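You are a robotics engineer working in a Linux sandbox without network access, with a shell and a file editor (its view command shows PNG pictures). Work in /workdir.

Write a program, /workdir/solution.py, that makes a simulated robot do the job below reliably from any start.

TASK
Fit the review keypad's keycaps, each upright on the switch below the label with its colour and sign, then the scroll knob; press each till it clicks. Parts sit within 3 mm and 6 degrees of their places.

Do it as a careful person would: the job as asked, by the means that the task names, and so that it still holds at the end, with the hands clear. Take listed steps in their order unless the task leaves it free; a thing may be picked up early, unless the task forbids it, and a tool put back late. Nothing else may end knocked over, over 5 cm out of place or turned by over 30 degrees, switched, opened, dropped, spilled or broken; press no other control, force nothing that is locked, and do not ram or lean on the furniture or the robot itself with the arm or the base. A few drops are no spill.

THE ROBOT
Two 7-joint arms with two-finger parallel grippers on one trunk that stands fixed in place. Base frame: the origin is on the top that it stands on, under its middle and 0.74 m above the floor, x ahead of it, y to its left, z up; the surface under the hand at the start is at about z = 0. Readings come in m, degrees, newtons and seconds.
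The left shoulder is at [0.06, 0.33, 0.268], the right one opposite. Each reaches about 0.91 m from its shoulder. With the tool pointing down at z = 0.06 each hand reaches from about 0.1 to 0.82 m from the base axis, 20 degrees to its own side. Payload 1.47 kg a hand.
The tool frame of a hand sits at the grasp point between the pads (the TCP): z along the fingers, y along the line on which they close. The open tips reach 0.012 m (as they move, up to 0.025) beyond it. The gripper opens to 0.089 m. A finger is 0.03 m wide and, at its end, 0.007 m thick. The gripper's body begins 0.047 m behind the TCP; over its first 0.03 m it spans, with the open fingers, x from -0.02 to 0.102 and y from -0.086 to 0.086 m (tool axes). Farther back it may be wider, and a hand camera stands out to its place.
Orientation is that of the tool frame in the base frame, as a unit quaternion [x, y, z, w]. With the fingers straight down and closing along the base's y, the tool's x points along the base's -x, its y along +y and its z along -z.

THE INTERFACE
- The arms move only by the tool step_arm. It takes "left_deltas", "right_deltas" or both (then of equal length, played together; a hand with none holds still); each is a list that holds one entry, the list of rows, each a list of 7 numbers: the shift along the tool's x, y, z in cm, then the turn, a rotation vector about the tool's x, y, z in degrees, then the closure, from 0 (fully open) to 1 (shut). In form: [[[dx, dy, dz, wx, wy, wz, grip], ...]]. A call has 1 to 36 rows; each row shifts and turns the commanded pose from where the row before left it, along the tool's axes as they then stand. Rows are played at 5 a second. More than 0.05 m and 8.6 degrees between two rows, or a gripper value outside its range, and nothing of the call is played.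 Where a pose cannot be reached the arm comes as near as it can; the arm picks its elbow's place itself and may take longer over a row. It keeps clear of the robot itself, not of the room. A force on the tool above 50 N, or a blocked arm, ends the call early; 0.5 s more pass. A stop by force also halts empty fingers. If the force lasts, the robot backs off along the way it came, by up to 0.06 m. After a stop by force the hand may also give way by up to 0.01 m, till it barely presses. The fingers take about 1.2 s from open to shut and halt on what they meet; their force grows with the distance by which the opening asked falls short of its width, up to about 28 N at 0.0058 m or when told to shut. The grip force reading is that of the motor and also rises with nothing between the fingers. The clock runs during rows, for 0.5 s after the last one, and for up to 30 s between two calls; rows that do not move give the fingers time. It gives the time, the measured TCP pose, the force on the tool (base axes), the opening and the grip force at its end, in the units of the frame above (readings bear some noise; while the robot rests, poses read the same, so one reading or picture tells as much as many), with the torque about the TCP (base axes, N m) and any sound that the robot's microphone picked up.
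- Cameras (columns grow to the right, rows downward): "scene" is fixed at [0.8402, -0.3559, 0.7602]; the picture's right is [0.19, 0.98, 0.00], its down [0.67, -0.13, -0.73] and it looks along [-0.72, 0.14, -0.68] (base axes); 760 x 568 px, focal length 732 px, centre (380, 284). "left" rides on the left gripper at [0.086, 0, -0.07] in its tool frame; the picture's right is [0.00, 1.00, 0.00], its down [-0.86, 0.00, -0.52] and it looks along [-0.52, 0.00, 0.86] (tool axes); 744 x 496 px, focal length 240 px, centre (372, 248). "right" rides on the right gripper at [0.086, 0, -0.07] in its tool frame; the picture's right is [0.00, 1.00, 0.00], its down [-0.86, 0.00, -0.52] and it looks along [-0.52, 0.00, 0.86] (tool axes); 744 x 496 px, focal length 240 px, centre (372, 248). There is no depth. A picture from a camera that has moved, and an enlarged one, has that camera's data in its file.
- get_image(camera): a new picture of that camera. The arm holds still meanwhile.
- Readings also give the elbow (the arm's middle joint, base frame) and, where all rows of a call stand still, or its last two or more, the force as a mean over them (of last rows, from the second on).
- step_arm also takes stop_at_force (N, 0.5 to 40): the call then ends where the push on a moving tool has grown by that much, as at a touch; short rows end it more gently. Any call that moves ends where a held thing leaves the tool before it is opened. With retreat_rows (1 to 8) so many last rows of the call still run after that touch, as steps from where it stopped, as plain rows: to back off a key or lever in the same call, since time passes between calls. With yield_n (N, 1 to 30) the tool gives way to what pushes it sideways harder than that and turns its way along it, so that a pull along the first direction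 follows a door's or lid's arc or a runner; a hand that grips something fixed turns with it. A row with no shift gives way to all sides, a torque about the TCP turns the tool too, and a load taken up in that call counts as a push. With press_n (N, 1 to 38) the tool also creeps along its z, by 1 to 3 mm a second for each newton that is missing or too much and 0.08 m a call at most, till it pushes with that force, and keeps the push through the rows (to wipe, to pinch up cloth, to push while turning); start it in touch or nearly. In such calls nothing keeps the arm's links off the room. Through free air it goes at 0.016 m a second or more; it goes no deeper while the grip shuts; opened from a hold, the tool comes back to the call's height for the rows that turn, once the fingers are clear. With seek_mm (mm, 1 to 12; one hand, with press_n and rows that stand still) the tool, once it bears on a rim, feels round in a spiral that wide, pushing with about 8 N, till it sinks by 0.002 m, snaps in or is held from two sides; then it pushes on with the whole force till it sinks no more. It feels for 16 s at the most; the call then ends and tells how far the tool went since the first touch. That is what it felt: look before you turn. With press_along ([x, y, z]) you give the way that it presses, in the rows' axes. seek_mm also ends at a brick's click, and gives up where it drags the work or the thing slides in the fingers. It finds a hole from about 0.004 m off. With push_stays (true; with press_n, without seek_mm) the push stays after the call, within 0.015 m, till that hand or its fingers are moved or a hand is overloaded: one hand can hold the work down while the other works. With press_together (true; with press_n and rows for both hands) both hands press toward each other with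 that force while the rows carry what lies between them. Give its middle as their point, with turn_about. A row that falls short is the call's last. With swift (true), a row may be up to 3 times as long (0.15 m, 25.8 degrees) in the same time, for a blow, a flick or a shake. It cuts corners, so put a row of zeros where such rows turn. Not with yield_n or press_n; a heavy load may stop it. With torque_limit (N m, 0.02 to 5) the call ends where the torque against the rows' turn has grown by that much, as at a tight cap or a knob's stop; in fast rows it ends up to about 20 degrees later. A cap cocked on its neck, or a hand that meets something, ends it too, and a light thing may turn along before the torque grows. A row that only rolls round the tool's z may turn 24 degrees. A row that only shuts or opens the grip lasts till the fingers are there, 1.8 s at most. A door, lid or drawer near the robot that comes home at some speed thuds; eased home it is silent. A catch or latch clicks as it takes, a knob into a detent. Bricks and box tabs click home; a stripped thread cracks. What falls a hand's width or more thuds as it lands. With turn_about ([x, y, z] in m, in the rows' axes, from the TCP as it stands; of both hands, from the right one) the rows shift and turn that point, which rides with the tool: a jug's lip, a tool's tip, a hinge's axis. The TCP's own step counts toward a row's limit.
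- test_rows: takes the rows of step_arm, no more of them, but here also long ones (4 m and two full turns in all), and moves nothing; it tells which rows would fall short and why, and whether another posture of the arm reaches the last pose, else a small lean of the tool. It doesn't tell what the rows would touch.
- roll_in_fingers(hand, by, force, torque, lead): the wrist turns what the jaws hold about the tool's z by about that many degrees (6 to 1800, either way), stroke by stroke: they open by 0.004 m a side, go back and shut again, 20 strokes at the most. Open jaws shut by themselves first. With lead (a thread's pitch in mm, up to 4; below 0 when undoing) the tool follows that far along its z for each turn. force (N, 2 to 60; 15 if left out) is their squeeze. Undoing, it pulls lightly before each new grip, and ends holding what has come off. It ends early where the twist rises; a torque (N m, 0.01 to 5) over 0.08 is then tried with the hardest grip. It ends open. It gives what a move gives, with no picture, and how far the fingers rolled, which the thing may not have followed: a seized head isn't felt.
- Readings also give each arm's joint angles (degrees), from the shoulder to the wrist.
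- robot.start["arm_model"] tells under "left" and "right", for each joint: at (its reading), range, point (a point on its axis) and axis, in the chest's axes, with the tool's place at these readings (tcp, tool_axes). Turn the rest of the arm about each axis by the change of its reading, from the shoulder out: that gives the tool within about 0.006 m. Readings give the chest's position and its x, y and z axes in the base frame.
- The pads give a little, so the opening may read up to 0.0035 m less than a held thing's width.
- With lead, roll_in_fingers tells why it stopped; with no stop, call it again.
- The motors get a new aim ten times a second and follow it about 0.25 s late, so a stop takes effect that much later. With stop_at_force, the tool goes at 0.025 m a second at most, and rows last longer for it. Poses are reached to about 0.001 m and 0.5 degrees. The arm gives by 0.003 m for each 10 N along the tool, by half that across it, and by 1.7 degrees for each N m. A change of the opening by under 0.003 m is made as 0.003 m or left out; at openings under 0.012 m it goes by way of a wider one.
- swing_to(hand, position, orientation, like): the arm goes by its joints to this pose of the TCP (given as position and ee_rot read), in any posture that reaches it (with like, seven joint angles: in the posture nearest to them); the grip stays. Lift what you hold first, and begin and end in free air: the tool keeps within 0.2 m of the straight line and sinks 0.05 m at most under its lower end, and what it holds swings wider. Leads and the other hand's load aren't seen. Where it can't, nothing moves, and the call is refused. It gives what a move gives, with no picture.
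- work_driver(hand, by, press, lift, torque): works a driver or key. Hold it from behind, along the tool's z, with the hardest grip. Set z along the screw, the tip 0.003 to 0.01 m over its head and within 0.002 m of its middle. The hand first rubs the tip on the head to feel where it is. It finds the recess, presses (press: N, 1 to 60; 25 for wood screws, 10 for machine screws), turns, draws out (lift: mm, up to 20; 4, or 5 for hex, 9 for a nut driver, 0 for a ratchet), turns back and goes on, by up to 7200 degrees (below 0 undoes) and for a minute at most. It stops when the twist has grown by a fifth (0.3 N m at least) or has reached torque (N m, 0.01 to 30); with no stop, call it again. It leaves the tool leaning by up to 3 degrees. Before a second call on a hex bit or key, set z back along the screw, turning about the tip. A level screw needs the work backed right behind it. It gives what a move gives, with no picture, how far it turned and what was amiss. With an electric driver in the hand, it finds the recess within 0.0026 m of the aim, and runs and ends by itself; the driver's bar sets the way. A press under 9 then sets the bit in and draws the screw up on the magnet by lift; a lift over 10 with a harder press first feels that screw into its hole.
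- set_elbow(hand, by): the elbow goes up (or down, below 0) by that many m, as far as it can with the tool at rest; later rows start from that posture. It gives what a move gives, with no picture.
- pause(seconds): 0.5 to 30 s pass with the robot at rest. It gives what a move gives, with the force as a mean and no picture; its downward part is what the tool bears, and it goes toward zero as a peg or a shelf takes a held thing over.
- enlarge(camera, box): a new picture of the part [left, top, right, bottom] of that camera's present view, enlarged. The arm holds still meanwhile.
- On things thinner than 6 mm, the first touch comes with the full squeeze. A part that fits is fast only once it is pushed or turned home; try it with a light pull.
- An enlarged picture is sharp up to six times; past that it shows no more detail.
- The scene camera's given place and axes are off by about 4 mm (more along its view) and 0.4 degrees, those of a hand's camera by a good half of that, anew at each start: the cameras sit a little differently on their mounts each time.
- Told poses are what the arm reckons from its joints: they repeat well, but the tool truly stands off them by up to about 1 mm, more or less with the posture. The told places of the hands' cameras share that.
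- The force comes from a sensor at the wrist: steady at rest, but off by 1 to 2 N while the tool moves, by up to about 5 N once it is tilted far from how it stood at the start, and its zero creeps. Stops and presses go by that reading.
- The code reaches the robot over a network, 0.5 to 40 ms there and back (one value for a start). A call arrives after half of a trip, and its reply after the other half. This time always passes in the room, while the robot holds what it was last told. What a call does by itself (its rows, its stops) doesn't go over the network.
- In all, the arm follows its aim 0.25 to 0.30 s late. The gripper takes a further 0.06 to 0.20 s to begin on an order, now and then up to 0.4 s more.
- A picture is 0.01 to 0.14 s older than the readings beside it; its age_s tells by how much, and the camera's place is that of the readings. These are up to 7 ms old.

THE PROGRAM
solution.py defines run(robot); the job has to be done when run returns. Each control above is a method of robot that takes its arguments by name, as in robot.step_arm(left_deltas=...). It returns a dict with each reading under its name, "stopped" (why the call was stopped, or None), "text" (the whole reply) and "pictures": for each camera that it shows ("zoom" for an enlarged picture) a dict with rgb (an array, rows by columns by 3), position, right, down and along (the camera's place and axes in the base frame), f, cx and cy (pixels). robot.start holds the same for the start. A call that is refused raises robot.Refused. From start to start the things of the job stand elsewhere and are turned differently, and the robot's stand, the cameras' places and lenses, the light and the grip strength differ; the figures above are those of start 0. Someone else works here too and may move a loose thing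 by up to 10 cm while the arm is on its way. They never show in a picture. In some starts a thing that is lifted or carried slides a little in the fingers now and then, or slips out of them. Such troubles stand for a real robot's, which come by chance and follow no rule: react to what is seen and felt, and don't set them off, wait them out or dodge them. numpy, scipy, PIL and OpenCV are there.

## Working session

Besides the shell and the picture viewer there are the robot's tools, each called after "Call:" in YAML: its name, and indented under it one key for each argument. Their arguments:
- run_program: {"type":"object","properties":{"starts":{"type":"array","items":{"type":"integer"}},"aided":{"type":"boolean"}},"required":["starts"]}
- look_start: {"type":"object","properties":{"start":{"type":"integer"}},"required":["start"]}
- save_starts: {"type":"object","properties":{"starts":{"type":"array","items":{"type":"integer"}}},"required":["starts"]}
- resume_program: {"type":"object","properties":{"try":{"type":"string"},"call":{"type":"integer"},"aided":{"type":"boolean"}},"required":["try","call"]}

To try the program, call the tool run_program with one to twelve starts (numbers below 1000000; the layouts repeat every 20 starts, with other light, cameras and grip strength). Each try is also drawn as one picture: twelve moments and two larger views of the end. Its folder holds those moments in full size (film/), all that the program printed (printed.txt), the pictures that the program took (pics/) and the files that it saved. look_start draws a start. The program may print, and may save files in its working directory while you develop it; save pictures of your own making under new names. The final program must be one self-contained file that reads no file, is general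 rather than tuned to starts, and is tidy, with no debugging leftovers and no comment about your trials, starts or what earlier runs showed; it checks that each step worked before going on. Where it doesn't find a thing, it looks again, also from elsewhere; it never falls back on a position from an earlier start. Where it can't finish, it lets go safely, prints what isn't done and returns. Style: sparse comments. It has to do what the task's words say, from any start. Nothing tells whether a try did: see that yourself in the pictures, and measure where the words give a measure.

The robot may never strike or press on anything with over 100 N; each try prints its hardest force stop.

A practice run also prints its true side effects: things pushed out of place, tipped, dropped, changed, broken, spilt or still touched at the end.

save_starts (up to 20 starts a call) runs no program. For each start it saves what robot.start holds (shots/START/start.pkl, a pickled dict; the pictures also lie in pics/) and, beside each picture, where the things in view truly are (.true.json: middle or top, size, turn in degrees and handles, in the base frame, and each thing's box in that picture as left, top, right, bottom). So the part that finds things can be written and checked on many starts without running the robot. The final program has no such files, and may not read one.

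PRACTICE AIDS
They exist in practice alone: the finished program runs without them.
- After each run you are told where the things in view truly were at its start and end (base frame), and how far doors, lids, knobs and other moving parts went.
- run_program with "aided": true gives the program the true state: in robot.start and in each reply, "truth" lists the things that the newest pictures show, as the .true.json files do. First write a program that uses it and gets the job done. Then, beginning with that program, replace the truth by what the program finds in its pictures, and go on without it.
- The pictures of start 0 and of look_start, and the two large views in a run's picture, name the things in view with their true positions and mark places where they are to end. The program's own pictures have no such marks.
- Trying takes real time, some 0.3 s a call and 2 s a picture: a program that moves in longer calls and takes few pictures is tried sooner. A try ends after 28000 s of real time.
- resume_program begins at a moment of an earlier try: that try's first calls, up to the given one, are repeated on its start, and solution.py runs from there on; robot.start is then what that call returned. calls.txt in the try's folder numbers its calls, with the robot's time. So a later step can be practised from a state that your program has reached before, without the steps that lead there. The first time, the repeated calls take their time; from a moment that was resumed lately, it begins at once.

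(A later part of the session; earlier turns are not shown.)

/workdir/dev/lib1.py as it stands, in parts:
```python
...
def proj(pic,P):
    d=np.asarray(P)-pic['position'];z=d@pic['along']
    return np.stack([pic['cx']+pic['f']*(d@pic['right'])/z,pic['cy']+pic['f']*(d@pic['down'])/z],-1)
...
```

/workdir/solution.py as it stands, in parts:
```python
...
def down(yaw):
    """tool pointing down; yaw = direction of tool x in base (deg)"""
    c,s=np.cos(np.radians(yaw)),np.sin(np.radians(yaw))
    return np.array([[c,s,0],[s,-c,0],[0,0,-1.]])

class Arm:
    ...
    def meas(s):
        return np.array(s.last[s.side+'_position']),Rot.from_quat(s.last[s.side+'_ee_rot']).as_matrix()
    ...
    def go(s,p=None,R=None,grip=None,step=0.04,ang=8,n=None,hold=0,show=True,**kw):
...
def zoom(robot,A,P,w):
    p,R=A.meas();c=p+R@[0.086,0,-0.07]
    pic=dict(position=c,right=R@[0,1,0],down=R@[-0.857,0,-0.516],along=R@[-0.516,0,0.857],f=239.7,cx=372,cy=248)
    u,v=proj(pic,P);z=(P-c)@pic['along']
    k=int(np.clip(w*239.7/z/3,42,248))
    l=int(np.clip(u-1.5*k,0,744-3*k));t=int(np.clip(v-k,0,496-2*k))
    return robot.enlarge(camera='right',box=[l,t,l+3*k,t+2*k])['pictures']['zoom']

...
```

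View /workdir/dev/o.png

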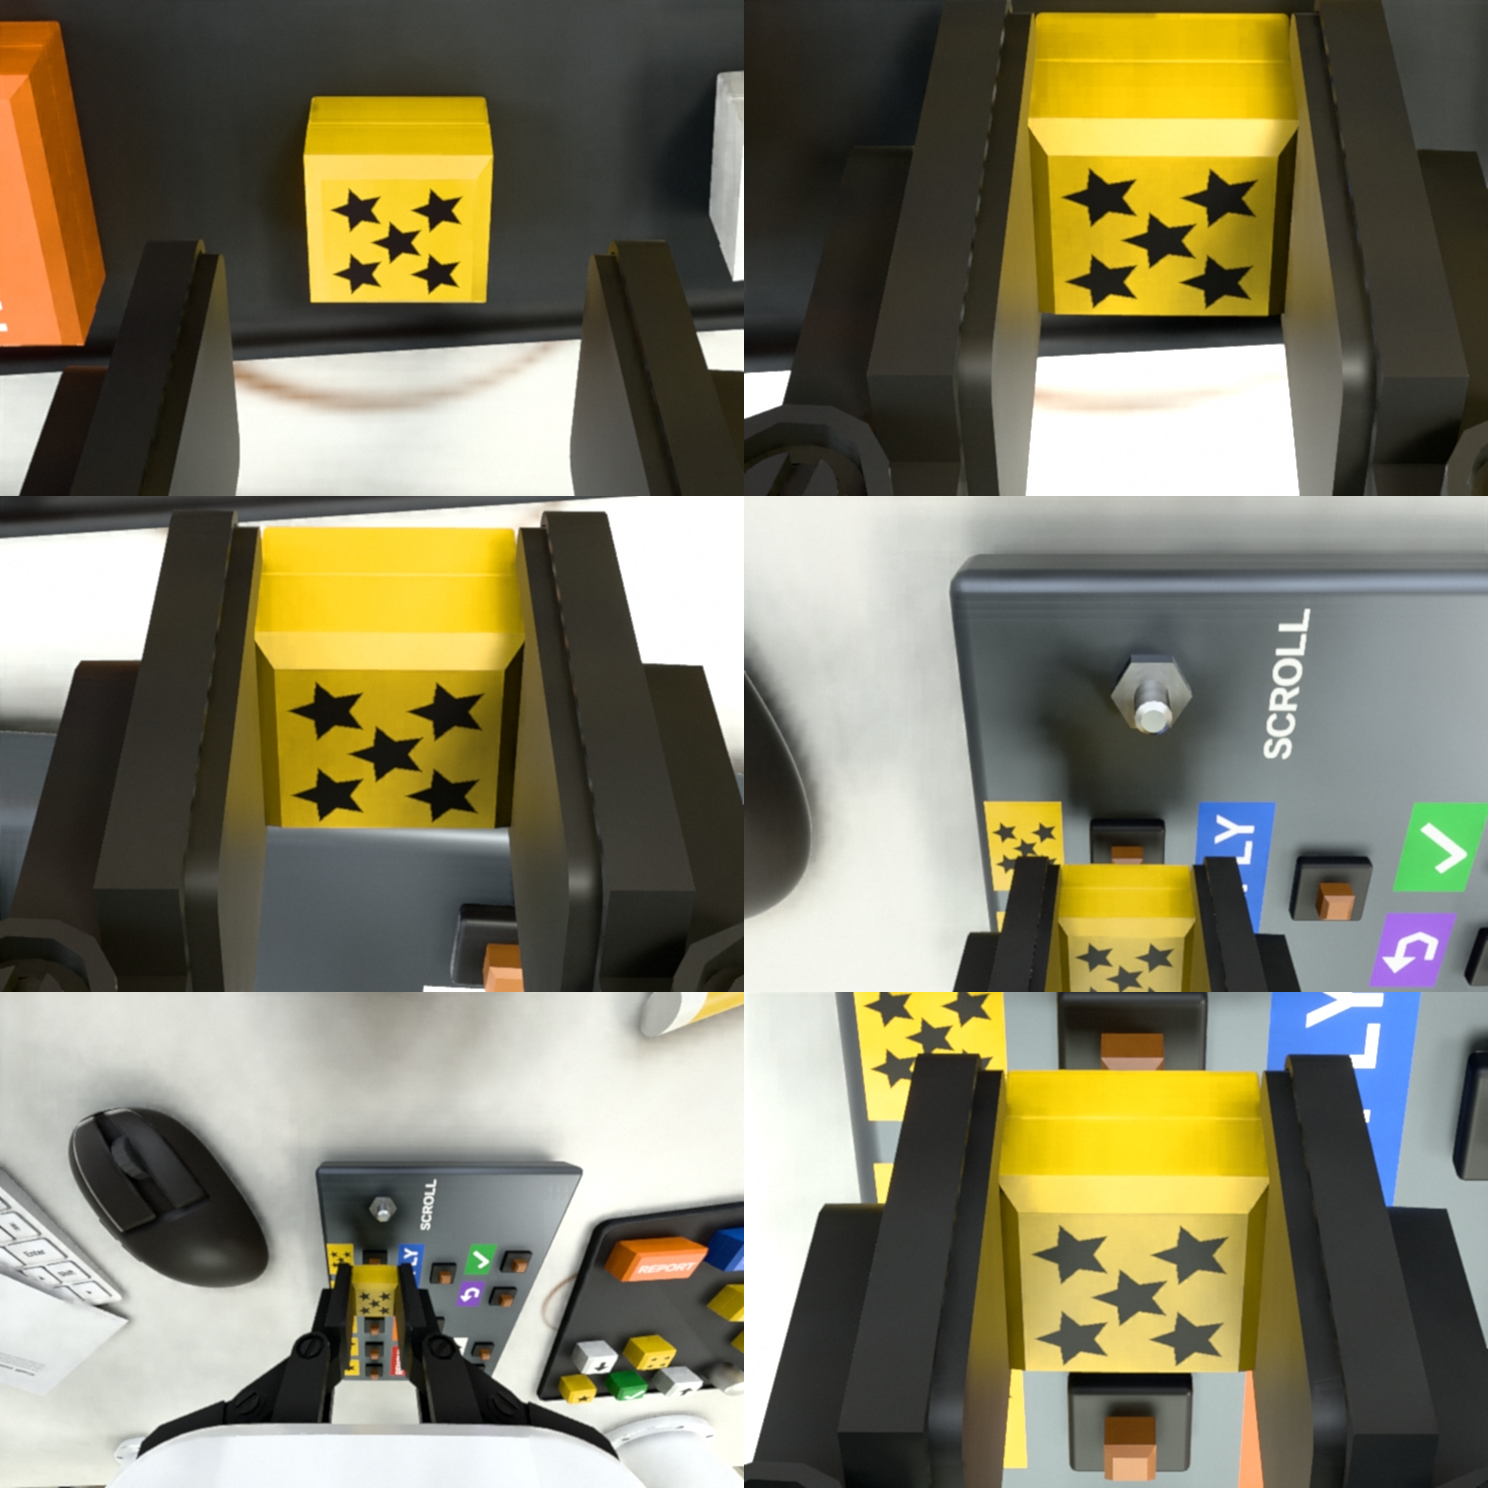

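```bash
cd /workdir/dev; cat base.py lib1.py > lib.py; cat > c.py <<'E'
from lib import *
l=pickle.load(open('../runs/008_start7/log.pkl','rb'))
for k,m in (('hover','hover_m'),('grip','grip_m'),('lift','lift_m'),('place_cap','place_m')):
    pic=l[k];p,R=l[m]
    S=np.array([[0,0,0],[1,1,0],[1,-1,0],[-1,1,0],[-1,-1,0]])*0.0048
    x=np.array([0,0,0.013 if k!='hover' else 0.045])
    im=pic['rgb'][...,0].astype(float)
    pts=[]
    for s in S:
        u=proj(pic,p+R@(x+s));pts.append(u)
    n,lab,st,ce=cv2.connectedComponentsWithStats((im<(135 if k!='place_cap' else 140)).astype(np.uint8))
    ce=ce[(st[:,4]>200)&(st[:,4]<3000)&(abs(st[:,2]/st[:,3]-1.3)<.5)]+.5
    pts=np.array(pts);pts+=ce[np.argmin(np.linalg.norm(ce-pts[0],axis=1))]-pts[0]
    ob=np.array([ce[np.argmin(np.linalg.norm(ce-u,axis=1))] for u in pts])
    r=least_squares(lambda y:(proj(pic,p+(y[:3]+Rot.from_rotvec([0,0,y[3]]).apply(S))@R.T)-ob).ravel(),np.r_[x,0])
    print(k,r.x[:3]*1000,np.degrees(r.x[3]),r.fun.std(),'world',p+R@r.x[:3],'cam',R.T@(pic['position']-p))
E
python3 c.py
```

```text
hover [-1.5489  0.3774 45.6814] 0.02289399109828248 0.0950293745391849 world [ 0.3134 -0.1791  0.0189] cam [ 0.0851 -0.0003 -0.0707]
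grip [-31.5275   0.3905  41.5153] -6.013562722914418 16.839168672862968 world [ 0.3145 -0.1488 -0.0087] cam [ 0.085  -0.0002 -0.0701]
lift [-87.2149  -1.4659  96.2031] 0.4651823178611295 15.630978496091405 world [ 0.3184 -0.0931 -0.0055] cam [ 0.0849 -0.0003 -0.0703]
place_cap [-1.3439  1.551  13.4973] 0.22084422534562564 0.29847794653231885 world [ 0.3909 -0.0058  0.0548] cam [ 0.0852  0.     -0.0698]
```

```bash
cd /workdir; cat dev/lib.py > solution.py; cat >> solution.py <<'E'

def run(robot):
    robot.start=robot.pause(seconds=0.5)
    A=Arm(robot,'right');A.grip=1.0
    A.p=np.array([0.3918,-0.0044,0.068]);A.R=down(-6)
    c=np.array([0.3935,-0.0050,0.062])
    def brief(tag):
        L=A.last;p=np.array(L['right_position'])
        print(tag,'d',np.round(A.R.T@(p-c)*1000,1)[:2],'z',p[2],'F',L['right_wrist_force'],L['right_opening'],L['stopped'],[l for l in L['text'].split('\n') if not l.startswith(('left','right','chest','clock','stopped'))])
    for off in [(3.5,0),(2.5,0),(0,2.5),(0,-2.5),(-2.5,0),(1.8,0),(0,1.8),(-1.8,0),(0,-1.8),(1.1,0),(0,1.1)]:
        o=A.R@[off[0],off[1],0]/1000
        A.go(c+o,show=False,hold=1);brief('above %s'%(off,))
        for z in (0.0575,0.056):
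            A.go(np.r_[(c+o)[:2],z],show=False,hold=2);brief('    ')
        A.go(c+o,show=False)
    A.go(c,show=False,hold=1);brief('centre')
    for z in np.arange(0.058,0.0445,-0.001):
        A.go(np.r_[c[:2],z],show=False,hold=2);brief('   %.4f'%z)
        if A.last['right_wrist_force'][2]>30: break
    robot.get_image(camera='right')
E
```

```text
(no output)
```

Call:
resume_program:
  try: "runs/008_start7"
  call: 36

```text
start 7: the program ran to its end; ended at 105 s after 61 calls; force stops 0; side effects: kp star5 is still touched; picture: runs/009_start7/film.png
truly, at the start (base frame, m): review keypad middle [0.348, -0.038, 0.017], turned -6.0 degrees; one-star keycap middle [0.212, -0.185, 0.012], turned -81.0 degrees; two-star keycap middle [0.321, -0.267, 0.012], turned -95.0 degrees; three-star keycap middle [0.271, -0.314, 0.012], turned 3.0 degrees; four-star keycap middle [0.266, -0.226, 0.012], turned -83.0 degrees; five-star keycap middle [0.316, -0.18, 0.012], turned -92.0 degrees; remove keycap middle [0.375, -0.302, 0.012], turned -84.0 degrees; report keycap middle [0.368, -0.183, 0.012], turned -91.0 degrees; reply keycap middle [0.371, -0.242, 0.012], turned -87.0 degrees; up keycap middle [0.217, -0.273, 0.012], turned -87.0 degrees; down keycap middle [0.264, -0.183, 0.012], turned -87.0 degrees; undo keycap middle [0.323, -0.311, 0.012], turned -177.0 degrees; done keycap middle [0.214, -0.229, 0.012], turned -78.0 degrees; scroll knob middle [0.219, -0.317, 0.013], turned -87.0 degrees; rubber stamp middle [0.32, -0.43, 0.039], turned -85.0 degrees; desk fan vanes middle [0.687, -0.544, 0.265], turned to 0.0 degrees (shut 0.0, open 180.0)
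truly, at the end (base frame, m): review keypad middle [0.348, -0.038, 0.017], turned -6.0 degrees; one-star keycap middle [0.212, -0.185, 0.012], turned -81.0 degrees; two-star keycap middle [0.321, -0.267, 0.012], turned -95.0 degrees; three-star keycap middle [0.271, -0.314, 0.012], turned 3.0 degrees; four-star keycap middle [0.266, -0.226, 0.012], turned -83.0 degrees; five-star keycap middle [0.392, -0.005, 0.033], turned -6.0 degrees; remove keycap middle [0.375, -0.302, 0.012], turned -84.0 degrees; report keycap middle [0.368, -0.183, 0.012], turned -91.0 degrees; reply keycap middle [0.371, -0.242, 0.012], turned -87.0 degrees; up keycap middle [0.217, -0.273, 0.012], turned -87.0 degrees; down keycap middle [0.264, -0.183, 0.012], turned -87.0 degrees; undo keycap middle [0.323, -0.311, 0.012], turned -177.0 degrees; done keycap middle [0.214, -0.229, 0.012], turned -78.0 degrees; scroll knob middle [0.219, -0.317, 0.013], turned -87.0 degrees; right mouse button middle [0.46, 0.089, 0.023], slid to -0.0 (shut 0.0, open 0.001); computer mouse middle [0.425, 0.106, 0.018], turned -77.0 degrees
truly, parts that move: desk fan vanes turns from 0 (shut) to 180 (open) degrees: 0 at the start, 0 to 0 on the way, 0 at the end; right mouse button slides from 0 (shut) to 1 (open) mm: -0 at the start, -0 to -0 on the way, -0 at the end
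0.5 -2.6] z 0.0577 F [-0.2, -0.1, 0.8] 0.0221 None []
     d [-0.3 -2.8] z 0.0577 F [-1.2, -1.1, 4.7] 0.0221 None []
above (-2.5, 0) d [-2.6  0.3] z 0.0618 F [-0.2, 0.3, 0.2] 0.0221 None []
     d [-2.6  0.3] z 0.0576 F [-0.3, 0.1, 0.3] 0.0221 None []
     d [-1.6 -0.1] z 0.0566 F [1.4, -0.3, 2.0] 0.0221 None []
above (1.8, 0) d [1.5 0.2] z 0.0617 F [-0.4, 0.5, 0.1] 0.0221 None []
     d [1.6 0. ] z 0.0576 F [0.1, 0.2, 0.5] 0.0221 None []
     d [ 1.9 -0.3] z 0.0575 F [-0.9, -0.7, 4.4] 0.0221 None []
above (0, 1.8) d [0.2 1.4] z 0.0619 F [-0.1, 0.1, -0.1] 0.0221 None []
     d [0.3 1.6] z 0.0574 F [0.2, 0.0, 0.1] 0.0221 None []
     d [0.4 1.5] z 0.0573 F [-0.3, 0.5, 2.4] 0.0221 None []
above (-1.8, 0) d [-1.6  0.1] z 0.0617 F [-0.2, 0.1, 0.4] 0.0221 None []
     d [-1.5 -0.1] z 0.0574 F [-0.3, 0.0, 0.1] 0.0221 None []
     d [-1.4 -0.2] z 0.0567 F [0.4, 0.3, 0.7] 0.0221 None []
above (0, -1.8) d [-0.5 -1.8] z 0.0617 F [0.0, 0.1, -0.2] 0.0221 None []
     d [-0.7 -1.6] z 0.0574 F [-0.3, 0.0, 0.1] 0.0221 None []
     d [-0.4 -2. ] z 0.0574 F [-1.1, -0.8, 4.5] 0.0221 None []
above (1.1, 0) d [0.7 0.7] z 0.0622 F [-0.1, 0.1, 0.1] 0.0221 None []
     d [ 0.9 -0.2] z 0.0575 F [-0.2, 0.1, 0.5] 0.0221 None []
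     d [ 0.9 -0.2] z 0.0575 F [-0.6, -0.2, 2.6] 0.0221 None []
above (0, 1.1) d [-0.2  0.9] z 0.0623 F [-0.3, 0.3, -0.2] 0.0221 None []
     d [-0.4  0.7] z 0.0578 F [-0.2, 0.2, 0.4] 0.0221 None []
     d [-0.2  0.4] z 0.0569 F [-1.6, 0.2, 3.0] 0.0221 None []
centre d [-0.  -0.4] z 0.0615 F [-0.1, 0.2, 0.1] 0.0221 None []
   0.0580 d [-0.  -0.4] z 0.0581 F [-0.4, 0.3, 0.3] 0.0221 None []
   0.0570 d [-0.  -0.2] z 0.0571 F [-0.5, 0.2, 0.7] 0.0221 None []
   0.0560 d [-0.3 -0.4] z 0.0567 F [-1.4, 0.1, 2.9] 0.0221 None []
   0.0550 d [-0.7 -0.4] z 0.0566 F [-2.6, -1.2, 5.6] 0.0221 None []
   0.0540 d [-0.6  0.3] z 0.0537 F [-2.7, 0.2, 0.9] 0.0221 None []
   0.0530 d [-0.6  0.2] z 0.0536 F [-3.6, -0.4, 3.3] 0.0221 None []
   0.0520 d [-0.6  0.1] z 0.0536 F [-4.5, -1.4, 5.9] 0.0221 None []
   0.0510 d [-0.5  0.1] z 0.0536 F [-5.4, -2.2, 8.1] 0.0221 None []
   0.0500 d [-0.5  0.1] z 0.0535 F [-6.2, -3.1, 10.4] 0.0221 None []
   0.0490 d [-0.5  0.1] z 0.0535 F [-7.2, -4.1, 12.7] 0.0221 None []
   0.0480 d [-0.5  0.1] z 0.0535 F [-7.8, -5.0, 15.0] 0.0221 None []
   0.0470 d [-0.5 -0. ] z 0.0535 F [-8.7, -5.5, 17.1] 0.0221 None []
   0.0460 d [-0.5 -0. ] z 0.0534 F [-9.4, -6.5, 19.4] 0.0221 None []
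   0.0450 d [-0.5 -0. ] z 0.0534 F [-9.4, -6.3, 19.3] 0.0221 None []
```

```bash
cd /workdir/runs; D=$(ls -d 0*|tail -1); cat $D/printed.txt | cut -c1-260
```

```text
above (3.5, 0) d [3.4 0. ] z 0.0616 F [0.0, -0.1, 0.1] 0.0221 None []
     d [ 3.5 -0.1] z 0.0578 F [0.0, -0.3, 0.6] 0.0221 None []
     d [ 3.9 -0.4] z 0.0578 F [-0.8, -0.9, 4.5] 0.0221 None []
above (2.5, 0) d [2.2 0.1] z 0.062 F [-0.2, 0.4, 0.4] 0.0221 None []
     d [2.6 0. ] z 0.0578 F [-0.5, 0.2, 0.3] 0.0221 None []
     d [ 3.1 -0.4] z 0.0578 F [-1.4, -0.7, 4.2] 0.0221 None []
above (0, 2.5) d [0.1 2.3] z 0.0617 F [0.0, 0.0, 0.2] 0.0221 None []
     d [0.3 1.7] z 0.0579 F [-0.2, 0.3, 1.2] 0.0221 None []
     d [0.3 2. ] z 0.0579 F [-1.1, 0.5, 4.4] 0.0221 None []
above (0, -2.5) d [-0.6 -2.6] z 0.0616 F [-0.1, -0.2, 0.2] 0.0221 None []
     d [-0.5 -2.6] z 0.0577 F [-0.2, -0.1, 0.8] 0.0221 None []
     d [-0.3 -2.8] z 0.0577 F [-1.2, -1.1, 4.7] 0.0221 None []
above (-2.5, 0) d [-2.6  0.3] z 0.0618 F [-0.2, 0.3, 0.2] 0.0221 None []
     d [-2.6  0.3] z 0.0576 F [-0.3, 0.1, 0.3] 0.0221 None []
     d [-1.6 -0.1] z 0.0566 F [1.4, -0.3, 2.0] 0.0221 None []
above (1.8, 0) d [1.5 0.2] z 0.0617 F [-0.4, 0.5, 0.1] 0.0221 None []
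     d [1.6 0. ] z 0.0576 F [0.1, 0.2, 0.5] 0.0221 None []
     d [ 1.9 -0.3] z 0.0575 F [-0.9, -0.7, 4.4] 0.0221 None []
above (0, 1.8) d [0.2 1.4] z 0.0619 F [-0.1, 0.1, -0.1] 0.0221 None []
     d [0.3 1.6] z 0.0574 F [0.2, 0.0, 0.1] 0.0221 None []
     d [0.4 1.5] z 0.0573 F [-0.3, 0.5, 2.4] 0.0221 None []
above (-1.8, 0) d [-1.6  0.1] z 0.0617 F [-0.2, 0.1, 0.4] 0.0221 None []
     d [-1.5 -0.1] z 0.0574 F [-0.3, 0.0, 0.1] 0.0221 None []
     d [-1.4 -0.2] z 0.0567 F [0.4, 0.3, 0.7] 0.0221 None []
above (0, -1.8) d [-0.5 -1.8] z 0.0617 F [0.0, 0.1, -0.2] 0.0221 None []
     d [-0.7 -1.6] z 0.0574 F [-0.3, 0.0, 0.1] 0.0221 None []
     d [-0.4 -2. ] z 0.0574 F [-1.1, -0.8, 4.5] 0.0221 None []
above (1.1, 0) d [0.7 0.7] z 0.0622 F [-0.1, 0.1, 0.1] 0.0221 None []
     d [ 0.9 -0.2] z 0.0575 F [-0.2, 0.1, 0.5] 0.0221 None []
     d [ 0.9 -0.2] z 0.0575 F [-0.6, -0.2, 2.6] 0.0221 None []
above (0, 1.1) d [-0.2  0.9] z 0.0623 F [-0.3, 0.3, -0.2] 0.0221 None []
     d [-0.4  0.7] z 0.0578 F [-0.2, 0.2, 0.4] 0.0221 None []
     d [-0.2  0.4] z 0.0569 F [-1.6, 0.2, 3.0] 0.0221 None []
centre d [-0.  -0.4] z 0.0615 F [-0.1, 0.2, 0.1] 0.0221 None []
   0.0580 d [-0.  -0.4] z 0.0581 F [-0.4, 0.3, 0.3] 0.0221 None []
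   0.0570 d [-0.  -0.2] z 0.0571 F [-0.5, 0.2, 0.7] 0.0221 None []
   0.0560 d [-0.3 -0.4] z 0.0567 F [-1.4, 0.1, 2.9] 0.0221 None []
   0.0550 d [-0.7 -0.4] z 0.0566 F [-2.6, -1.2, 5.6] 0.0221 None []
   0.0540 d [-0.6  0.3] z 0.0537 F [-2.7, 0.2, 0.9] 0.0221 None []
   0.0530 d [-0.6  0.2] z 0.0536 F [-3.6, -0.4, 3.3] 0.0221 None []
   0.0520 d [-0.6  0.1] z 0.0536 F [-4.5, -1.4, 5.9] 0.0221 None []
   0.0510 d [-0.5  0.1] z 0.0536 F [-5.4, -2.2, 8.1] 0.0221 None []
   0.0500 d [-0.5  0.1] z 0.0535 F [-6.2, -3.1, 10.4] 0.0221 None []
   0.0490 d [-0.5  0.1] z 0.0535 F [-7.2, -4.1, 12.7] 0.0221 None []
   0.0480 d [-0.5  0.1] z 0.0535 F [-7.8, -5.0, 15.0] 0.0221 None []
   0.0470 d [-0.5 -0. ] z 0.0535 F [-8.7, -5.5, 17.1] 0.0221 None []
   0.0460 d [-0.5 -0. ] z 0.0534 F [-9.4, -6.5, 19.4] 0.0221 None []
   0.0450 d [-0.5 -0. ] z 0.0534 F [-9.4, -6.3, 19.3] 0.0221 None []
```

```bash
cd /workdir; cat dev/lib.py > solution.py; cat >> solution.py <<'E'

def run(robot):
    robot.start=robot.pause(seconds=0.5)
    A=Arm(robot,'right');A.grip=1.0
    A.p=np.array([0.3918,-0.0044,0.068]);A.R=down(-6)
    c=np.array([0.3935,-0.0050,0.062])+A.R@[-0.0006,0.00015,0]
    def brief(tag):
        L=A.last;p=np.array(L['right_position'])
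        print(tag,'t',L['clock'],'d',np.round(A.R.T@(p-c)*1000,1)[:2],'z',p[2],'F',L['right_wrist_force'],L['right_opening'],L['stopped'],[l for l in L['text'].split('\n') if not l.startswith(('left','right_','chest','clock','stopped'))],[k for k in L if not k.startswith(('left','right_','chest'))])
    def press(n,rows=5,**kw):
        A.last=robot.step_arm(right_deltas=[[[0,0,0,0,0,0,1.0]]*rows],press_n=n,**kw);brief('press %s %s'%(n,kw))
    A.go(c+A.R@[0.0025,0.001,0.002],show=False,hold=2);brief('above')
    press(10,seek_mm=4)
    A.last=robot.pause(seconds=0.5);brief('pause')
    for n in (15,20,25,30,35,38):
        press(n)
    A.last=robot.pause(seconds=0.5);brief('pause')
    for i in range(3):
        A.last=robot.step_arm(right_deltas=[[[0,0,-0.15,0,0,0,1.0]]+[[0,0,0,0,0,0,1.0]]*2]);brief('pull')
    robot.get_image(camera='right')
E
```

```text
(no output)
```

Call:
resume_program:
  try: "runs/008_start7"
  call: 36

```text
start 7: the program ran to its end; ended at 72 s after 15 calls; force stops 0; side effects: kp pad is still touched; kp star5 is still touched; picture: runs/010_start7/film.png
truly, at the start (base frame, m): review keypad middle [0.348, -0.038, 0.017], turned -6.0 degrees; one-star keycap middle [0.212, -0.185, 0.012], turned -81.0 degrees; two-star keycap middle [0.321, -0.267, 0.012], turned -95.0 degrees; three-star keycap middle [0.271, -0.314, 0.012], turned 3.0 degrees; four-star keycap middle [0.266, -0.226, 0.012], turned -83.0 degrees; five-star keycap middle [0.316, -0.18, 0.012], turned -92.0 degrees; remove keycap middle [0.375, -0.302, 0.012], turned -84.0 degrees; report keycap middle [0.368, -0.183, 0.012], turned -91.0 degrees; reply keycap middle [0.371, -0.242, 0.012], turned -87.0 degrees; up keycap middle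 [0.217, -0.273, 0.012], turned -87.0 degrees; down keycap middle [0.264, -0.183, 0.012], turned -87.0 degrees; undo keycap middle [0.323, -0.311, 0.012], turned -177.0 degrees; done keycap middle [0.214, -0.229, 0.012], turned -78.0 degrees; scroll knob middle [0.219, -0.317, 0.013], turned -87.0 degrees; rubber stamp middle [0.32, -0.43, 0.039], turned -85.0 degrees; desk fan vanes middle [0.687, -0.544, 0.265], turned to 0.0 degrees (shut 0.0, open 180.0)
truly, at the end (base frame, m): review keypad middle [0.349, -0.041, 0.017], turned -7.0 degrees; one-star keycap middle [0.212, -0.185, 0.012], turned -81.0 degrees; two-star keycap middle [0.321, -0.267, 0.012], turned -95.0 degrees; three-star keycap middle [0.271, -0.314, 0.012], turned 3.0 degrees; four-star keycap middle [0.266, -0.226, 0.012], turned -83.0 degrees; five-star keycap middle [0.393, -0.009, 0.032], turned -5.0 degrees; remove keycap middle [0.375, -0.302, 0.012], turned -84.0 degrees; report keycap middle [0.368, -0.183, 0.012], turned -91.0 degrees; reply keycap middle [0.371, -0.242, 0.012], turned -87.0 degrees; up keycap middle [0.217, -0.273, 0.012], turned -87.0 degrees; down keycap middle [0.264, -0.183, 0.012], turned -87.0 degrees; undo keycap middle [0.323, -0.311, 0.012], turned -177.0 degrees; done keycap middle [0.214, -0.229, 0.012], turned -78.0 degrees; scroll knob middle [0.219, -0.317, 0.013], turned -87.0 degrees; right mouse button middle [0.46, 0.089, 0.023], slid to -0.0 (shut 0.0, open 0.001); computer mouse middle [0.425, 0.106, 0.018], turned -77.0 degrees
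truly, parts that move: desk fan vanes turns from 0 (shut) to 180 (open) degrees: 0 at the start, 0 to 0 on the way, 0 at the end; right mouse button slides from 0 (shut) to 1 (open) mm: -0 at the start, -0 to -0 on the way, -0 at the end
d', 'text', 'clock', "right joints allow a turn about the tool's z of", 'the right tool went since the first touch', 'stopped in row 5 (right hand)', 'pictures']
pause t 57.7 d [1.8 3.8] z 0.054 F [-0.5, -2.9, 2.0] 0.0221 None [] ['stopped', 'text', 'clock', 'pictures']
press 15 {} t 59.2 d [1.8 3.8] z 0.0538 F [-4.2, -7.1, 14.8] 0.0221 None ["right joints allow a turn about the tool's z of: [130.0, -260.0]"] ['stopped', 'text', 'clock', "right joints allow a turn about the tool's z of", 'pictures']
press 20 {} t 60.8 d [1.9 3.8] z 0.0537 F [-5.9, -8.7, 19.4] 0.0221 None ["right joints allow a turn about the tool's z of: [130.0, -260.0]"] ['stopped', 'text', 'clock', "right joints allow a turn about the tool's z of", 'pictures']
press 25 {} t 62.3 d [1.8 3.9] z 0.0525 F [-7.6, -10.5, 23.9] 0.0221 None ["right joints allow a turn about the tool's z of: [130.0, -260.0]", 'heard: snap'] ['stopped', 'text', 'clock', "right joints allow a turn about the tool's z of", 'heard', 'pictures']
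press 30 {} t 63.9 d [3.6 3.9] z 0.0448 F [-6.2, -9.4, 21.7] 0.0221 None ["right joints allow a turn about the tool's z of: [170.0, -260.0]"] ['stopped', 'text', 'clock', "right joints allow a turn about the tool's z of", 'pictures']
press 35 {} t 65.5 d [3.6 3.9] z 0.0447 F [-9.9, -13.6, 33.1] 0.0221 None ["right joints allow a turn about the tool's z of: [170.0, -270.0]"] ['stopped', 'text', 'clock', "right joints allow a turn about the tool's z of", 'pictures']
press 38 {} t 67.0 d [3.6 3.9] z 0.0447 F [-11.1, -15.4, 37.6] 0.0221 None ["right joints allow a turn about the tool's z of: [170.0, -270.0]"] ['stopped', 'text', 'clock', "right joints allow a turn about the tool's z of", 'pictures']
pause t 68.1 d [3.7 3.8] z 0.0447 F [-11.1, -15.3, 37.6] 0.0221 None [] ['stopped', 'text', 'clock', 'pictures']
pull t 69.2 d [3.2 4.3] z 0.0447 F [-9.6, -15.0, 32.9] 0.0221 None ["right joints allow a turn about the tool's z of: [170.0, -270.0]"] ['stopped', 'text', 'clock', "right joints allow a turn about the tool's z of", 'pictures']
pull t 70.4 d [3.2 4.3] z 0.0447 F [-9.5, -14.9, 31.7] 0.0221 None ["right joints allow a turn about the tool's z of: [170.0, -270.0]"] ['stopped', 'text', 'clock', "right joints allow a turn about the tool's z of", 'pictures']
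pull t 71.5 d [3.2 4.3] z 0.0447 F [-8.7, -14.1, 29.4] 0.0221 None ["right joints allow a turn about the tool's z of: [170.0, -260.0]"] ['stopped', 'text', 'clock', "right joints allow a turn about the tool's z of", 'pictures']
```

```bash
cd /workdir/runs; D=$(ls -d 0*|tail -1); cat $D/printed.txt | cut -c1-460
```

```text
above t 44.1 d [2.4 1.4] z 0.0597 F [-0.1, 0.1, 0.4] 0.0221 None ["right joints allow a turn about the tool's z of: [130.0, -270.0]"] ['stopped', 'text', 'clock', "right joints allow a turn about the tool's z of", 'pictures']
press 10 {'seek_mm': 4} t 56.6 d [1.8 3.9] z 0.054 F [-0.4, -2.7, 2.1] 0.0221 stopped in row 5 (right hand): it sank and bears again, or is held from two sides; the commanded pose is now the measured one ["right joints allow a turn about the tool's z of: [130.0, -260.0]", 'the right tool went since the first touch: [-0.0013, -0.0031, -0.0038]'] ['stopped', 'text', 'clock', "right joints allow a turn about the tool's z of", 'the right tool went since the fi
pause t 57.7 d [1.8 3.8] z 0.054 F [-0.5, -2.9, 2.0] 0.0221 None [] ['stopped', 'text', 'clock', 'pictures']
press 15 {} t 59.2 d [1.8 3.8] z 0.0538 F [-4.2, -7.1, 14.8] 0.0221 None ["right joints allow a turn about the tool's z of: [130.0, -260.0]"] ['stopped', 'text', 'clock', "right joints allow a turn about the tool's z of", 'pictures']
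press 20 {} t 60.8 d [1.9 3.8] z 0.0537 F [-5.9, -8.7, 19.4] 0.0221 None ["right joints allow a turn about the tool's z of: [130.0, -260.0]"] ['stopped', 'text', 'clock', "right joints allow a turn about the tool's z of", 'pictures']
press 25 {} t 62.3 d [1.8 3.9] z 0.0525 F [-7.6, -10.5, 23.9] 0.0221 None ["right joints allow a turn about the tool's z of: [130.0, -260.0]", 'heard: snap'] ['stopped', 'text', 'clock', "right joints allow a turn about the tool's z of", 'heard', 'pictures']
press 30 {} t 63.9 d [3.6 3.9] z 0.0448 F [-6.2, -9.4, 21.7] 0.0221 None ["right joints allow a turn about the tool's z of: [170.0, -260.0]"] ['stopped', 'text', 'clock', "right joints allow a turn about the tool's z of", 'pictures']
press 35 {} t 65.5 d [3.6 3.9] z 0.0447 F [-9.9, -13.6, 33.1] 0.0221 None ["right joints allow a turn about the tool's z of: [170.0, -270.0]"] ['stopped', 'text', 'clock', "right joints allow a turn about the tool's z of", 'pictures']
press 38 {} t 67.0 d [3.6 3.9] z 0.0447 F [-11.1, -15.4, 37.6] 0.0221 None ["right joints allow a turn about the tool's z of: [170.0, -270.0]"] ['stopped', 'text', 'clock', "right joints allow a turn about the tool's z of", 'pictures']
pause t 68.1 d [3.7 3.8] z 0.0447 F [-11.1, -15.3, 37.6] 0.0221 None [] ['stopped', 'text', 'clock', 'pictures']
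pull t 69.2 d [3.2 4.3] z 0.0447 F [-9.6, -15.0, 32.9] 0.0221 None ["right joints allow a turn about the tool's z of: [170.0, -270.0]"] ['stopped', 'text', 'clock', "right joints allow a turn about the tool's z of", 'pictures']
pull t 70.4 d [3.2 4.3] z 0.0447 F [-9.5, -14.9, 31.7] 0.0221 None ["right joints allow a turn about the tool's z of: [170.0, -270.0]"] ['stopped', 'text', 'clock', "right joints allow a turn about the tool's z of", 'pictures']
pull t 71.5 d [3.2 4.3] z 0.0447 F [-8.7, -14.1, 29.4] 0.0221 None ["right joints allow a turn about the tool's z of: [170.0, -260.0]"] ['stopped', 'text', 'clock', "right joints allow a turn about the tool's z of", 'pictures']
```

```bash
cd /workdir; cat dev/lib.py > solution.py; cat >> solution.py <<'E'

def run(robot):
    robot.start=robot.pause(seconds=0.5)
    A=Arm(robot,'right');A.grip=1.0
    A.p=np.array([0.3918,-0.0044,0.068]);A.R=down(-6)
    c=np.array([0.3935,-0.0050,0.062])+A.R@[-0.0006,0.00015,0]
    def brief(tag):
        L=A.last;p,R=A.meas()
        print(tag,'t',L['clock'],'d',np.round(A.R.T@(p-c)*1000,1)[:2],'z',p[2],'rot',np.round(Rot.from_matrix(A.R.T@R).as_rotvec(degrees=True),1),'Ft',np.round(A.R.T@L['right_wrist_force'],1),L['right_opening'],L['stopped'],L.get('heard'))
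    def press(n,rows=5,**kw):
        if isinstance(rows,int): rows=[[0,0,0,0,0,0,A.grip]]*rows
        A.last=robot.step_arm(right_deltas=[rows],press_n=n,**kw);brief('   press %s %s'%(n,kw))
    def back():
        p,R=A.meas();R0=A.R
        A.p,A.R=p,R
        A.go(np.r_[p[:2],0.064],show=False,hold=1);A.R=R0;brief('   up');A.p,A.R=A.meas()[0],R0
    for off,kw in [((0.9,0),{}),((0.9,0),dict(yield_n=1)),((0,-0.9),dict(yield_n=1)),((-0.9,0.5),dict(yield_n=1.5))]:
        A.go(c+A.R@[off[0]/1000,off[1]/1000,0.002],show=False,hold=2);brief('above')
        try:
            press(5,8,**kw);press(9,8,**kw)
        except robot.Refused as e: print(e)
        A.last=robot.pause(seconds=0.5);brief('   pause')
        if off!=(-0.9,0.5): back()
    A.p=A.meas()[0]
    A.go(grip=0.68,show=False,hold=1);brief('open')
    robot.get_image(camera='right')
    A.go(A.p+[0,0,0.016],show=False,hold=1);brief('up')
    A.go(grip=1.0,show=False,hold=1);brief('shut')
    for n in (5,10,14,18,22,26,30):
        press(n,yield_n=2)
        if A.last.get('heard'): break
    zoom(robot,A,A.p-[0,0,0.02],0.08)
    back()
E
```

```text
(no output)
```

Call:
resume_program:
  try: "runs/008_start7"
  call: 36

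```text
start 7: the program ran to its end; ended at 85 s after 31 calls; force stops 0; side effects: kp star5 is still touched; picture: runs/011_start7/film.png
truly, at the start (base frame, m): review keypad middle [0.348, -0.038, 0.017], turned -6.0 degrees; one-star keycap middle [0.212, -0.185, 0.012], turned -81.0 degrees; two-star keycap middle [0.321, -0.267, 0.012], turned -95.0 degrees; three-star keycap middle [0.271, -0.314, 0.012], turned 3.0 degrees; four-star keycap middle [0.266, -0.226, 0.012], turned -83.0 degrees; five-star keycap middle [0.316, -0.18, 0.012], turned -92.0 degrees; remove keycap middle [0.375, -0.302, 0.012], turned -84.0 degrees; report keycap middle [0.368, -0.183, 0.012], turned -91.0 degrees; reply keycap middle [0.371, -0.242, 0.012], turned -87.0 degrees; up keycap middle [0.217, -0.273, 0.012], turned -87.0 degrees; down keycap middle [0.264, -0.183, 0.012], turned -87.0 degrees; undo keycap middle [0.323, -0.311, 0.012], turned -177.0 degrees; done keycap middle [0.214, -0.229, 0.012], turned -78.0 degrees; scroll knob middle [0.219, -0.317, 0.013], turned -87.0 degrees; rubber stamp middle [0.32, -0.43, 0.039], turned -85.0 degrees; desk fan vanes middle [0.687, -0.544, 0.265], turned to 0.0 degrees (shut 0.0, open 180.0)
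truly, at the end (base frame, m): review keypad middle [0.348, -0.038, 0.017], turned -6.0 degrees; one-star keycap middle [0.212, -0.185, 0.012], turned -81.0 degrees; two-star keycap middle [0.321, -0.267, 0.012], turned -95.0 degrees; three-star keycap middle [0.271, -0.314, 0.012], turned 3.0 degrees; four-star keycap middle [0.266, -0.226, 0.012], turned -83.0 degrees; five-star keycap middle [0.392, -0.005, 0.032], turned -6.0 degrees; remove keycap middle [0.375, -0.302, 0.012], turned -84.0 degrees; report keycap middle [0.368, -0.183, 0.012], turned -91.0 degrees; reply keycap middle [0.371, -0.242, 0.012], turned -87.0 degrees; up keycap middle [0.217, -0.273, 0.012], turned -87.0 degrees; down keycap middle [0.264, -0.183, 0.012], turned -87.0 degrees; undo keycap middle [0.323, -0.311, 0.012], turned -177.0 degrees; done keycap middle [0.214, -0.229, 0.012], turned -78.0 degrees; scroll knob middle [0.219, -0.317, 0.013], turned -87.0 degrees; right mouse button middle [0.46, 0.089, 0.023], slid to -0.0 (shut 0.0, open 0.001); computer mouse middle [0.425, 0.106, 0.018], turned -77.0 degrees
truly, parts that move: desk fan vanes turns from 0 (shut) to 180 (open) degrees: 0 at the start, 0 to 0 on the way, 0 at the end; right mouse button slides from 0 (shut) to 1 (open) mm: -0 at the start, -0 to -0 on the way, -0 at the end
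1.2 -7.9] 0.0221 None None
   up t 50.5 d [ 0.3 -0. ] z 0.0598 rot [ 0.   0.1 -0. ] Ft [-0.3 -0.1 -0.3] 0.0221 None None
above t 51.6 d [ 1.5 -0. ] z 0.0592 rot [ 0.   0.1 -0. ] Ft [-0.3  0.1 -0.2] 0.0221 None None
   press 5 {'yield_n': 1} t 53.8 d [ 2.  -0.7] z 0.0577 rot [ 0.1  0.2 -0. ] Ft [-0.6  0.7 -5.6] 0.0221 None None
   press 9 {'yield_n': 1} t 55.9 d [ 2.3 -0.9] z 0.0577 rot [ 0.1  0.3 -0. ] Ft [-1.4  0.5 -9.3] 0.0221 None None
   pause t 57.0 d [ 2.4 -1. ] z 0.0577 rot [ 0.2  0.3 -0. ] Ft [-0.7  0.7 -9. ] 0.0221 None None
   up t 57.9 d [0.6 1.6] z 0.0587 rot [ 0.   0.1 -0. ] Ft [-0.2 -0.4  0.2] 0.0221 None None
above t 59.1 d [-0.2 -1.5] z 0.0607 rot [ 0.   0.1 -0. ] Ft [-0.2 -0.1  0.2] 0.0221 None None
   press 5 {'yield_n': 1} t 61.3 d [ 0.1 -2. ] z 0.0576 rot [-0.2 -0.1 -0. ] Ft [-0.3  0.4 -5.7] 0.0221 None None
   press 9 {'yield_n': 1} t 63.4 d [ 0.4 -2.2] z 0.0576 rot [-0.1 -0.1 -0. ] Ft [-1.1  0.2 -9.3] 0.0221 None None
   pause t 64.5 d [ 0.5 -2.2] z 0.0576 rot [-0.1  0.  -0. ] Ft [-1.   0.1 -9.1] 0.0221 None None
   up t 65.4 d [-1.  -0.1] z 0.0584 rot [-0.1 -0.1 -0. ] Ft [-0.4 -0.3 -0.2] 0.0221 None None
above t 66.6 d [-1.  -0.2] z 0.0606 rot [-0.1  0.  -0. ] Ft [-0.3  0.  -0.3] 0.0221 None None
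   press 5 {'yield_n': 1.5} t 68.7 d [-0.3 -0.2] z 0.0538 rot [ 0.  0. -0.] Ft [-0.5  0.2 -4.4] 0.0221 None None
   press 9 {'yield_n': 1.5} t 70.9 d [-0.2 -0.2] z 0.0537 rot [ 0.1  0.1 -0. ] Ft [-0.7  1.2 -8.3] 0.0221 None None
   pause t 71.9 d [-0.2 -0.2] z 0.0537 rot [ 0.1  0.1 -0. ] Ft [-1.   1.  -8.3] 0.0221 None None
open t 74.0 d [-0.3 -0.1] z 0.0538 rot [-0.1 -0.1 -0. ] Ft [-0.1 -0.3 -0.2] 0.0283 None None
up t 75.1 d [-1.   0.6] z 0.0657 rot [-0.1  0.  -0. ] Ft [-0.4 -0.1 -0.2] 0.0283 None None
shut t 76.6 d [-1.   0.6] z 0.0656 rot [-0.1 -0.1 -0. ] Ft [-0.6 -0.   0. ] 0.0 None None
   press 5 {'yield_n': 2} t 78.2 d [-0.9  0.2] z 0.0652 rot [ 0.1  0.1 -0. ] Ft [-0.3  0.2 -5.1] 0.0 None None
   press 10 {'yield_n': 2} t 79.7 d [-0.9  0.1] z 0.0651 rot [ 0.1  0.1 -0. ] Ft [-1.6  0.6 -9.2] 0.0 None None
   press 14 {'yield_n': 2} t 81.3 d [-0.8  0.1] z 0.065 rot [ 0.   0.  -0.2] Ft [ -0.8   0.4 -12. ] 0.0 None None
   press 18 {'yield_n': 2} t 82.9 d [-0.9  0.1] z 0.0649 rot [ 0.2  0.1 -0.2] Ft [ -0.9   0.8 -17.1] 0.0 None None
   press 22 {'yield_n': 2} t 84.4 d [-1.3  0.3] z 0.0642 rot [ 0.2  0.2 -0. ] Ft [ -0.1   1.5 -18.7] 0.0 None snap
   up t 85.4 d [-1.3  0.3] z 0.0642 rot [ 0.2  0.2 -0. ] Ft [ -0.    1.5 -18.7] 0.0 None None
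```

```bash
cd /workdir/runs; D=$(ls -d 0*|tail -1); cat $D/printed.txt | cut -c1-260; ls $D/pics | tail -4
```

```text
above t 44.1 d [ 0.9 -0.2] z 0.06 rot [ 0.   0.1 -0. ] Ft [-0.3 -0.1 -0.3] 0.0221 None None
   press 5 {} t 46.3 d [ 1.3 -0.7] z 0.0578 rot [ 0.1  0.2 -0. ] Ft [-0.3  0.7 -6. ] 0.0221 None None
   press 9 {} t 48.5 d [ 1.6 -1.3] z 0.0578 rot [ 0.1  0.2 -0. ] Ft [-1.1  1.3 -8. ] 0.0221 None None
   pause t 49.5 d [ 1.7 -1.3] z 0.0578 rot [ 0.1  0.2 -0. ] Ft [-0.9  1.2 -7.9] 0.0221 None None
   up t 50.5 d [ 0.3 -0. ] z 0.0598 rot [ 0.   0.1 -0. ] Ft [-0.3 -0.1 -0.3] 0.0221 None None
above t 51.6 d [ 1.5 -0. ] z 0.0592 rot [ 0.   0.1 -0. ] Ft [-0.3  0.1 -0.2] 0.0221 None None
   press 5 {'yield_n': 1} t 53.8 d [ 2.  -0.7] z 0.0577 rot [ 0.1  0.2 -0. ] Ft [-0.6  0.7 -5.6] 0.0221 None None
   press 9 {'yield_n': 1} t 55.9 d [ 2.3 -0.9] z 0.0577 rot [ 0.1  0.3 -0. ] Ft [-1.4  0.5 -9.3] 0.0221 None None
   pause t 57.0 d [ 2.4 -1. ] z 0.0577 rot [ 0.2  0.3 -0. ] Ft [-0.7  0.7 -9. ] 0.0221 None None
   up t 57.9 d [0.6 1.6] z 0.0587 rot [ 0.   0.1 -0. ] Ft [-0.2 -0.4  0.2] 0.0221 None None
above t 59.1 d [-0.2 -1.5] z 0.0607 rot [ 0.   0.1 -0. ] Ft [-0.2 -0.1  0.2] 0.0221 None None
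   press 5 {'yield_n': 1} t 61.3 d [ 0.1 -2. ] z 0.0576 rot [-0.2 -0.1 -0. ] Ft [-0.3  0.4 -5.7] 0.0221 None None
   press 9 {'yield_n': 1} t 63.4 d [ 0.4 -2.2] z 0.0576 rot [-0.1 -0.1 -0. ] Ft [-1.1  0.2 -9.3] 0.0221 None None
   pause t 64.5 d [ 0.5 -2.2] z 0.0576 rot [-0.1  0.  -0. ] Ft [-1.   0.1 -9.1] 0.0221 None None
   up t 65.4 d [-1.  -0.1] z 0.0584 rot [-0.1 -0.1 -0. ] Ft [-0.4 -0.3 -0.2] 0.0221 None None
above t 66.6 d [-1.  -0.2] z 0.0606 rot [-0.1  0.  -0. ] Ft [-0.3  0.  -0.3] 0.0221 None None
   press 5 {'yield_n': 1.5} t 68.7 d [-0.3 -0.2] z 0.0538 rot [ 0.  0. -0.] Ft [-0.5  0.2 -4.4] 0.0221 None None
   press 9 {'yield_n': 1.5} t 70.9 d [-0.2 -0.2] z 0.0537 rot [ 0.1  0.1 -0. ] Ft [-0.7  1.2 -8.3] 0.0221 None None
   pause t 71.9 d [-0.2 -0.2] z 0.0537 rot [ 0.1  0.1 -0. ] Ft [-1.   1.  -8.3] 0.0221 None None
open t 74.0 d [-0.3 -0.1] z 0.0538 rot [-0.1 -0.1 -0. ] Ft [-0.1 -0.3 -0.2] 0.0283 None None
up t 75.1 d [-1.   0.6] z 0.0657 rot [-0.1  0.  -0. ] Ft [-0.4 -0.1 -0.2] 0.0283 None None
shut t 76.6 d [-1.   0.6] z 0.0656 rot [-0.1 -0.1 -0. ] Ft [-0.6 -0.   0. ] 0.0 None None
   press 5 {'yield_n': 2} t 78.2 d [-0.9  0.2] z 0.0652 rot [ 0.1  0.1 -0. ] Ft [-0.3  0.2 -5.1] 0.0 None None
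   press 10 {'yield_n': 2} t 79.7 d [-0.9  0.1] z 0.0651 rot [ 0.1  0.1 -0. ] Ft [-1.6  0.6 -9.2] 0.0 None None
   press 14 {'yield_n': 2} t 81.3 d [-0.8  0.1] z 0.065 rot [ 0.   0.  -0.2] Ft [ -0.8   0.4 -12. ] 0.0 None None
   press 18 {'yield_n': 2} t 82.9 d [-0.9  0.1] z 0.0649 rot [ 0.2  0.1 -0.2] Ft [ -0.9   0.8 -17.1] 0.0 None None
   press 22 {'yield_n': 2} t 84.4 d [-1.3  0.3] z 0.0642 rot [ 0.2  0.2 -0. ] Ft [ -0.1   1.5 -18.7] 0.0 None snap
   up t 85.4 d [-1.3  0.3] z 0.0642 rot [ 0.2  0.2 -0. ] Ft [ -0.    1.5 -18.7] 0.0 None None
072_right.json
072_right.png
082_zoom.json
082_zoom.png
```

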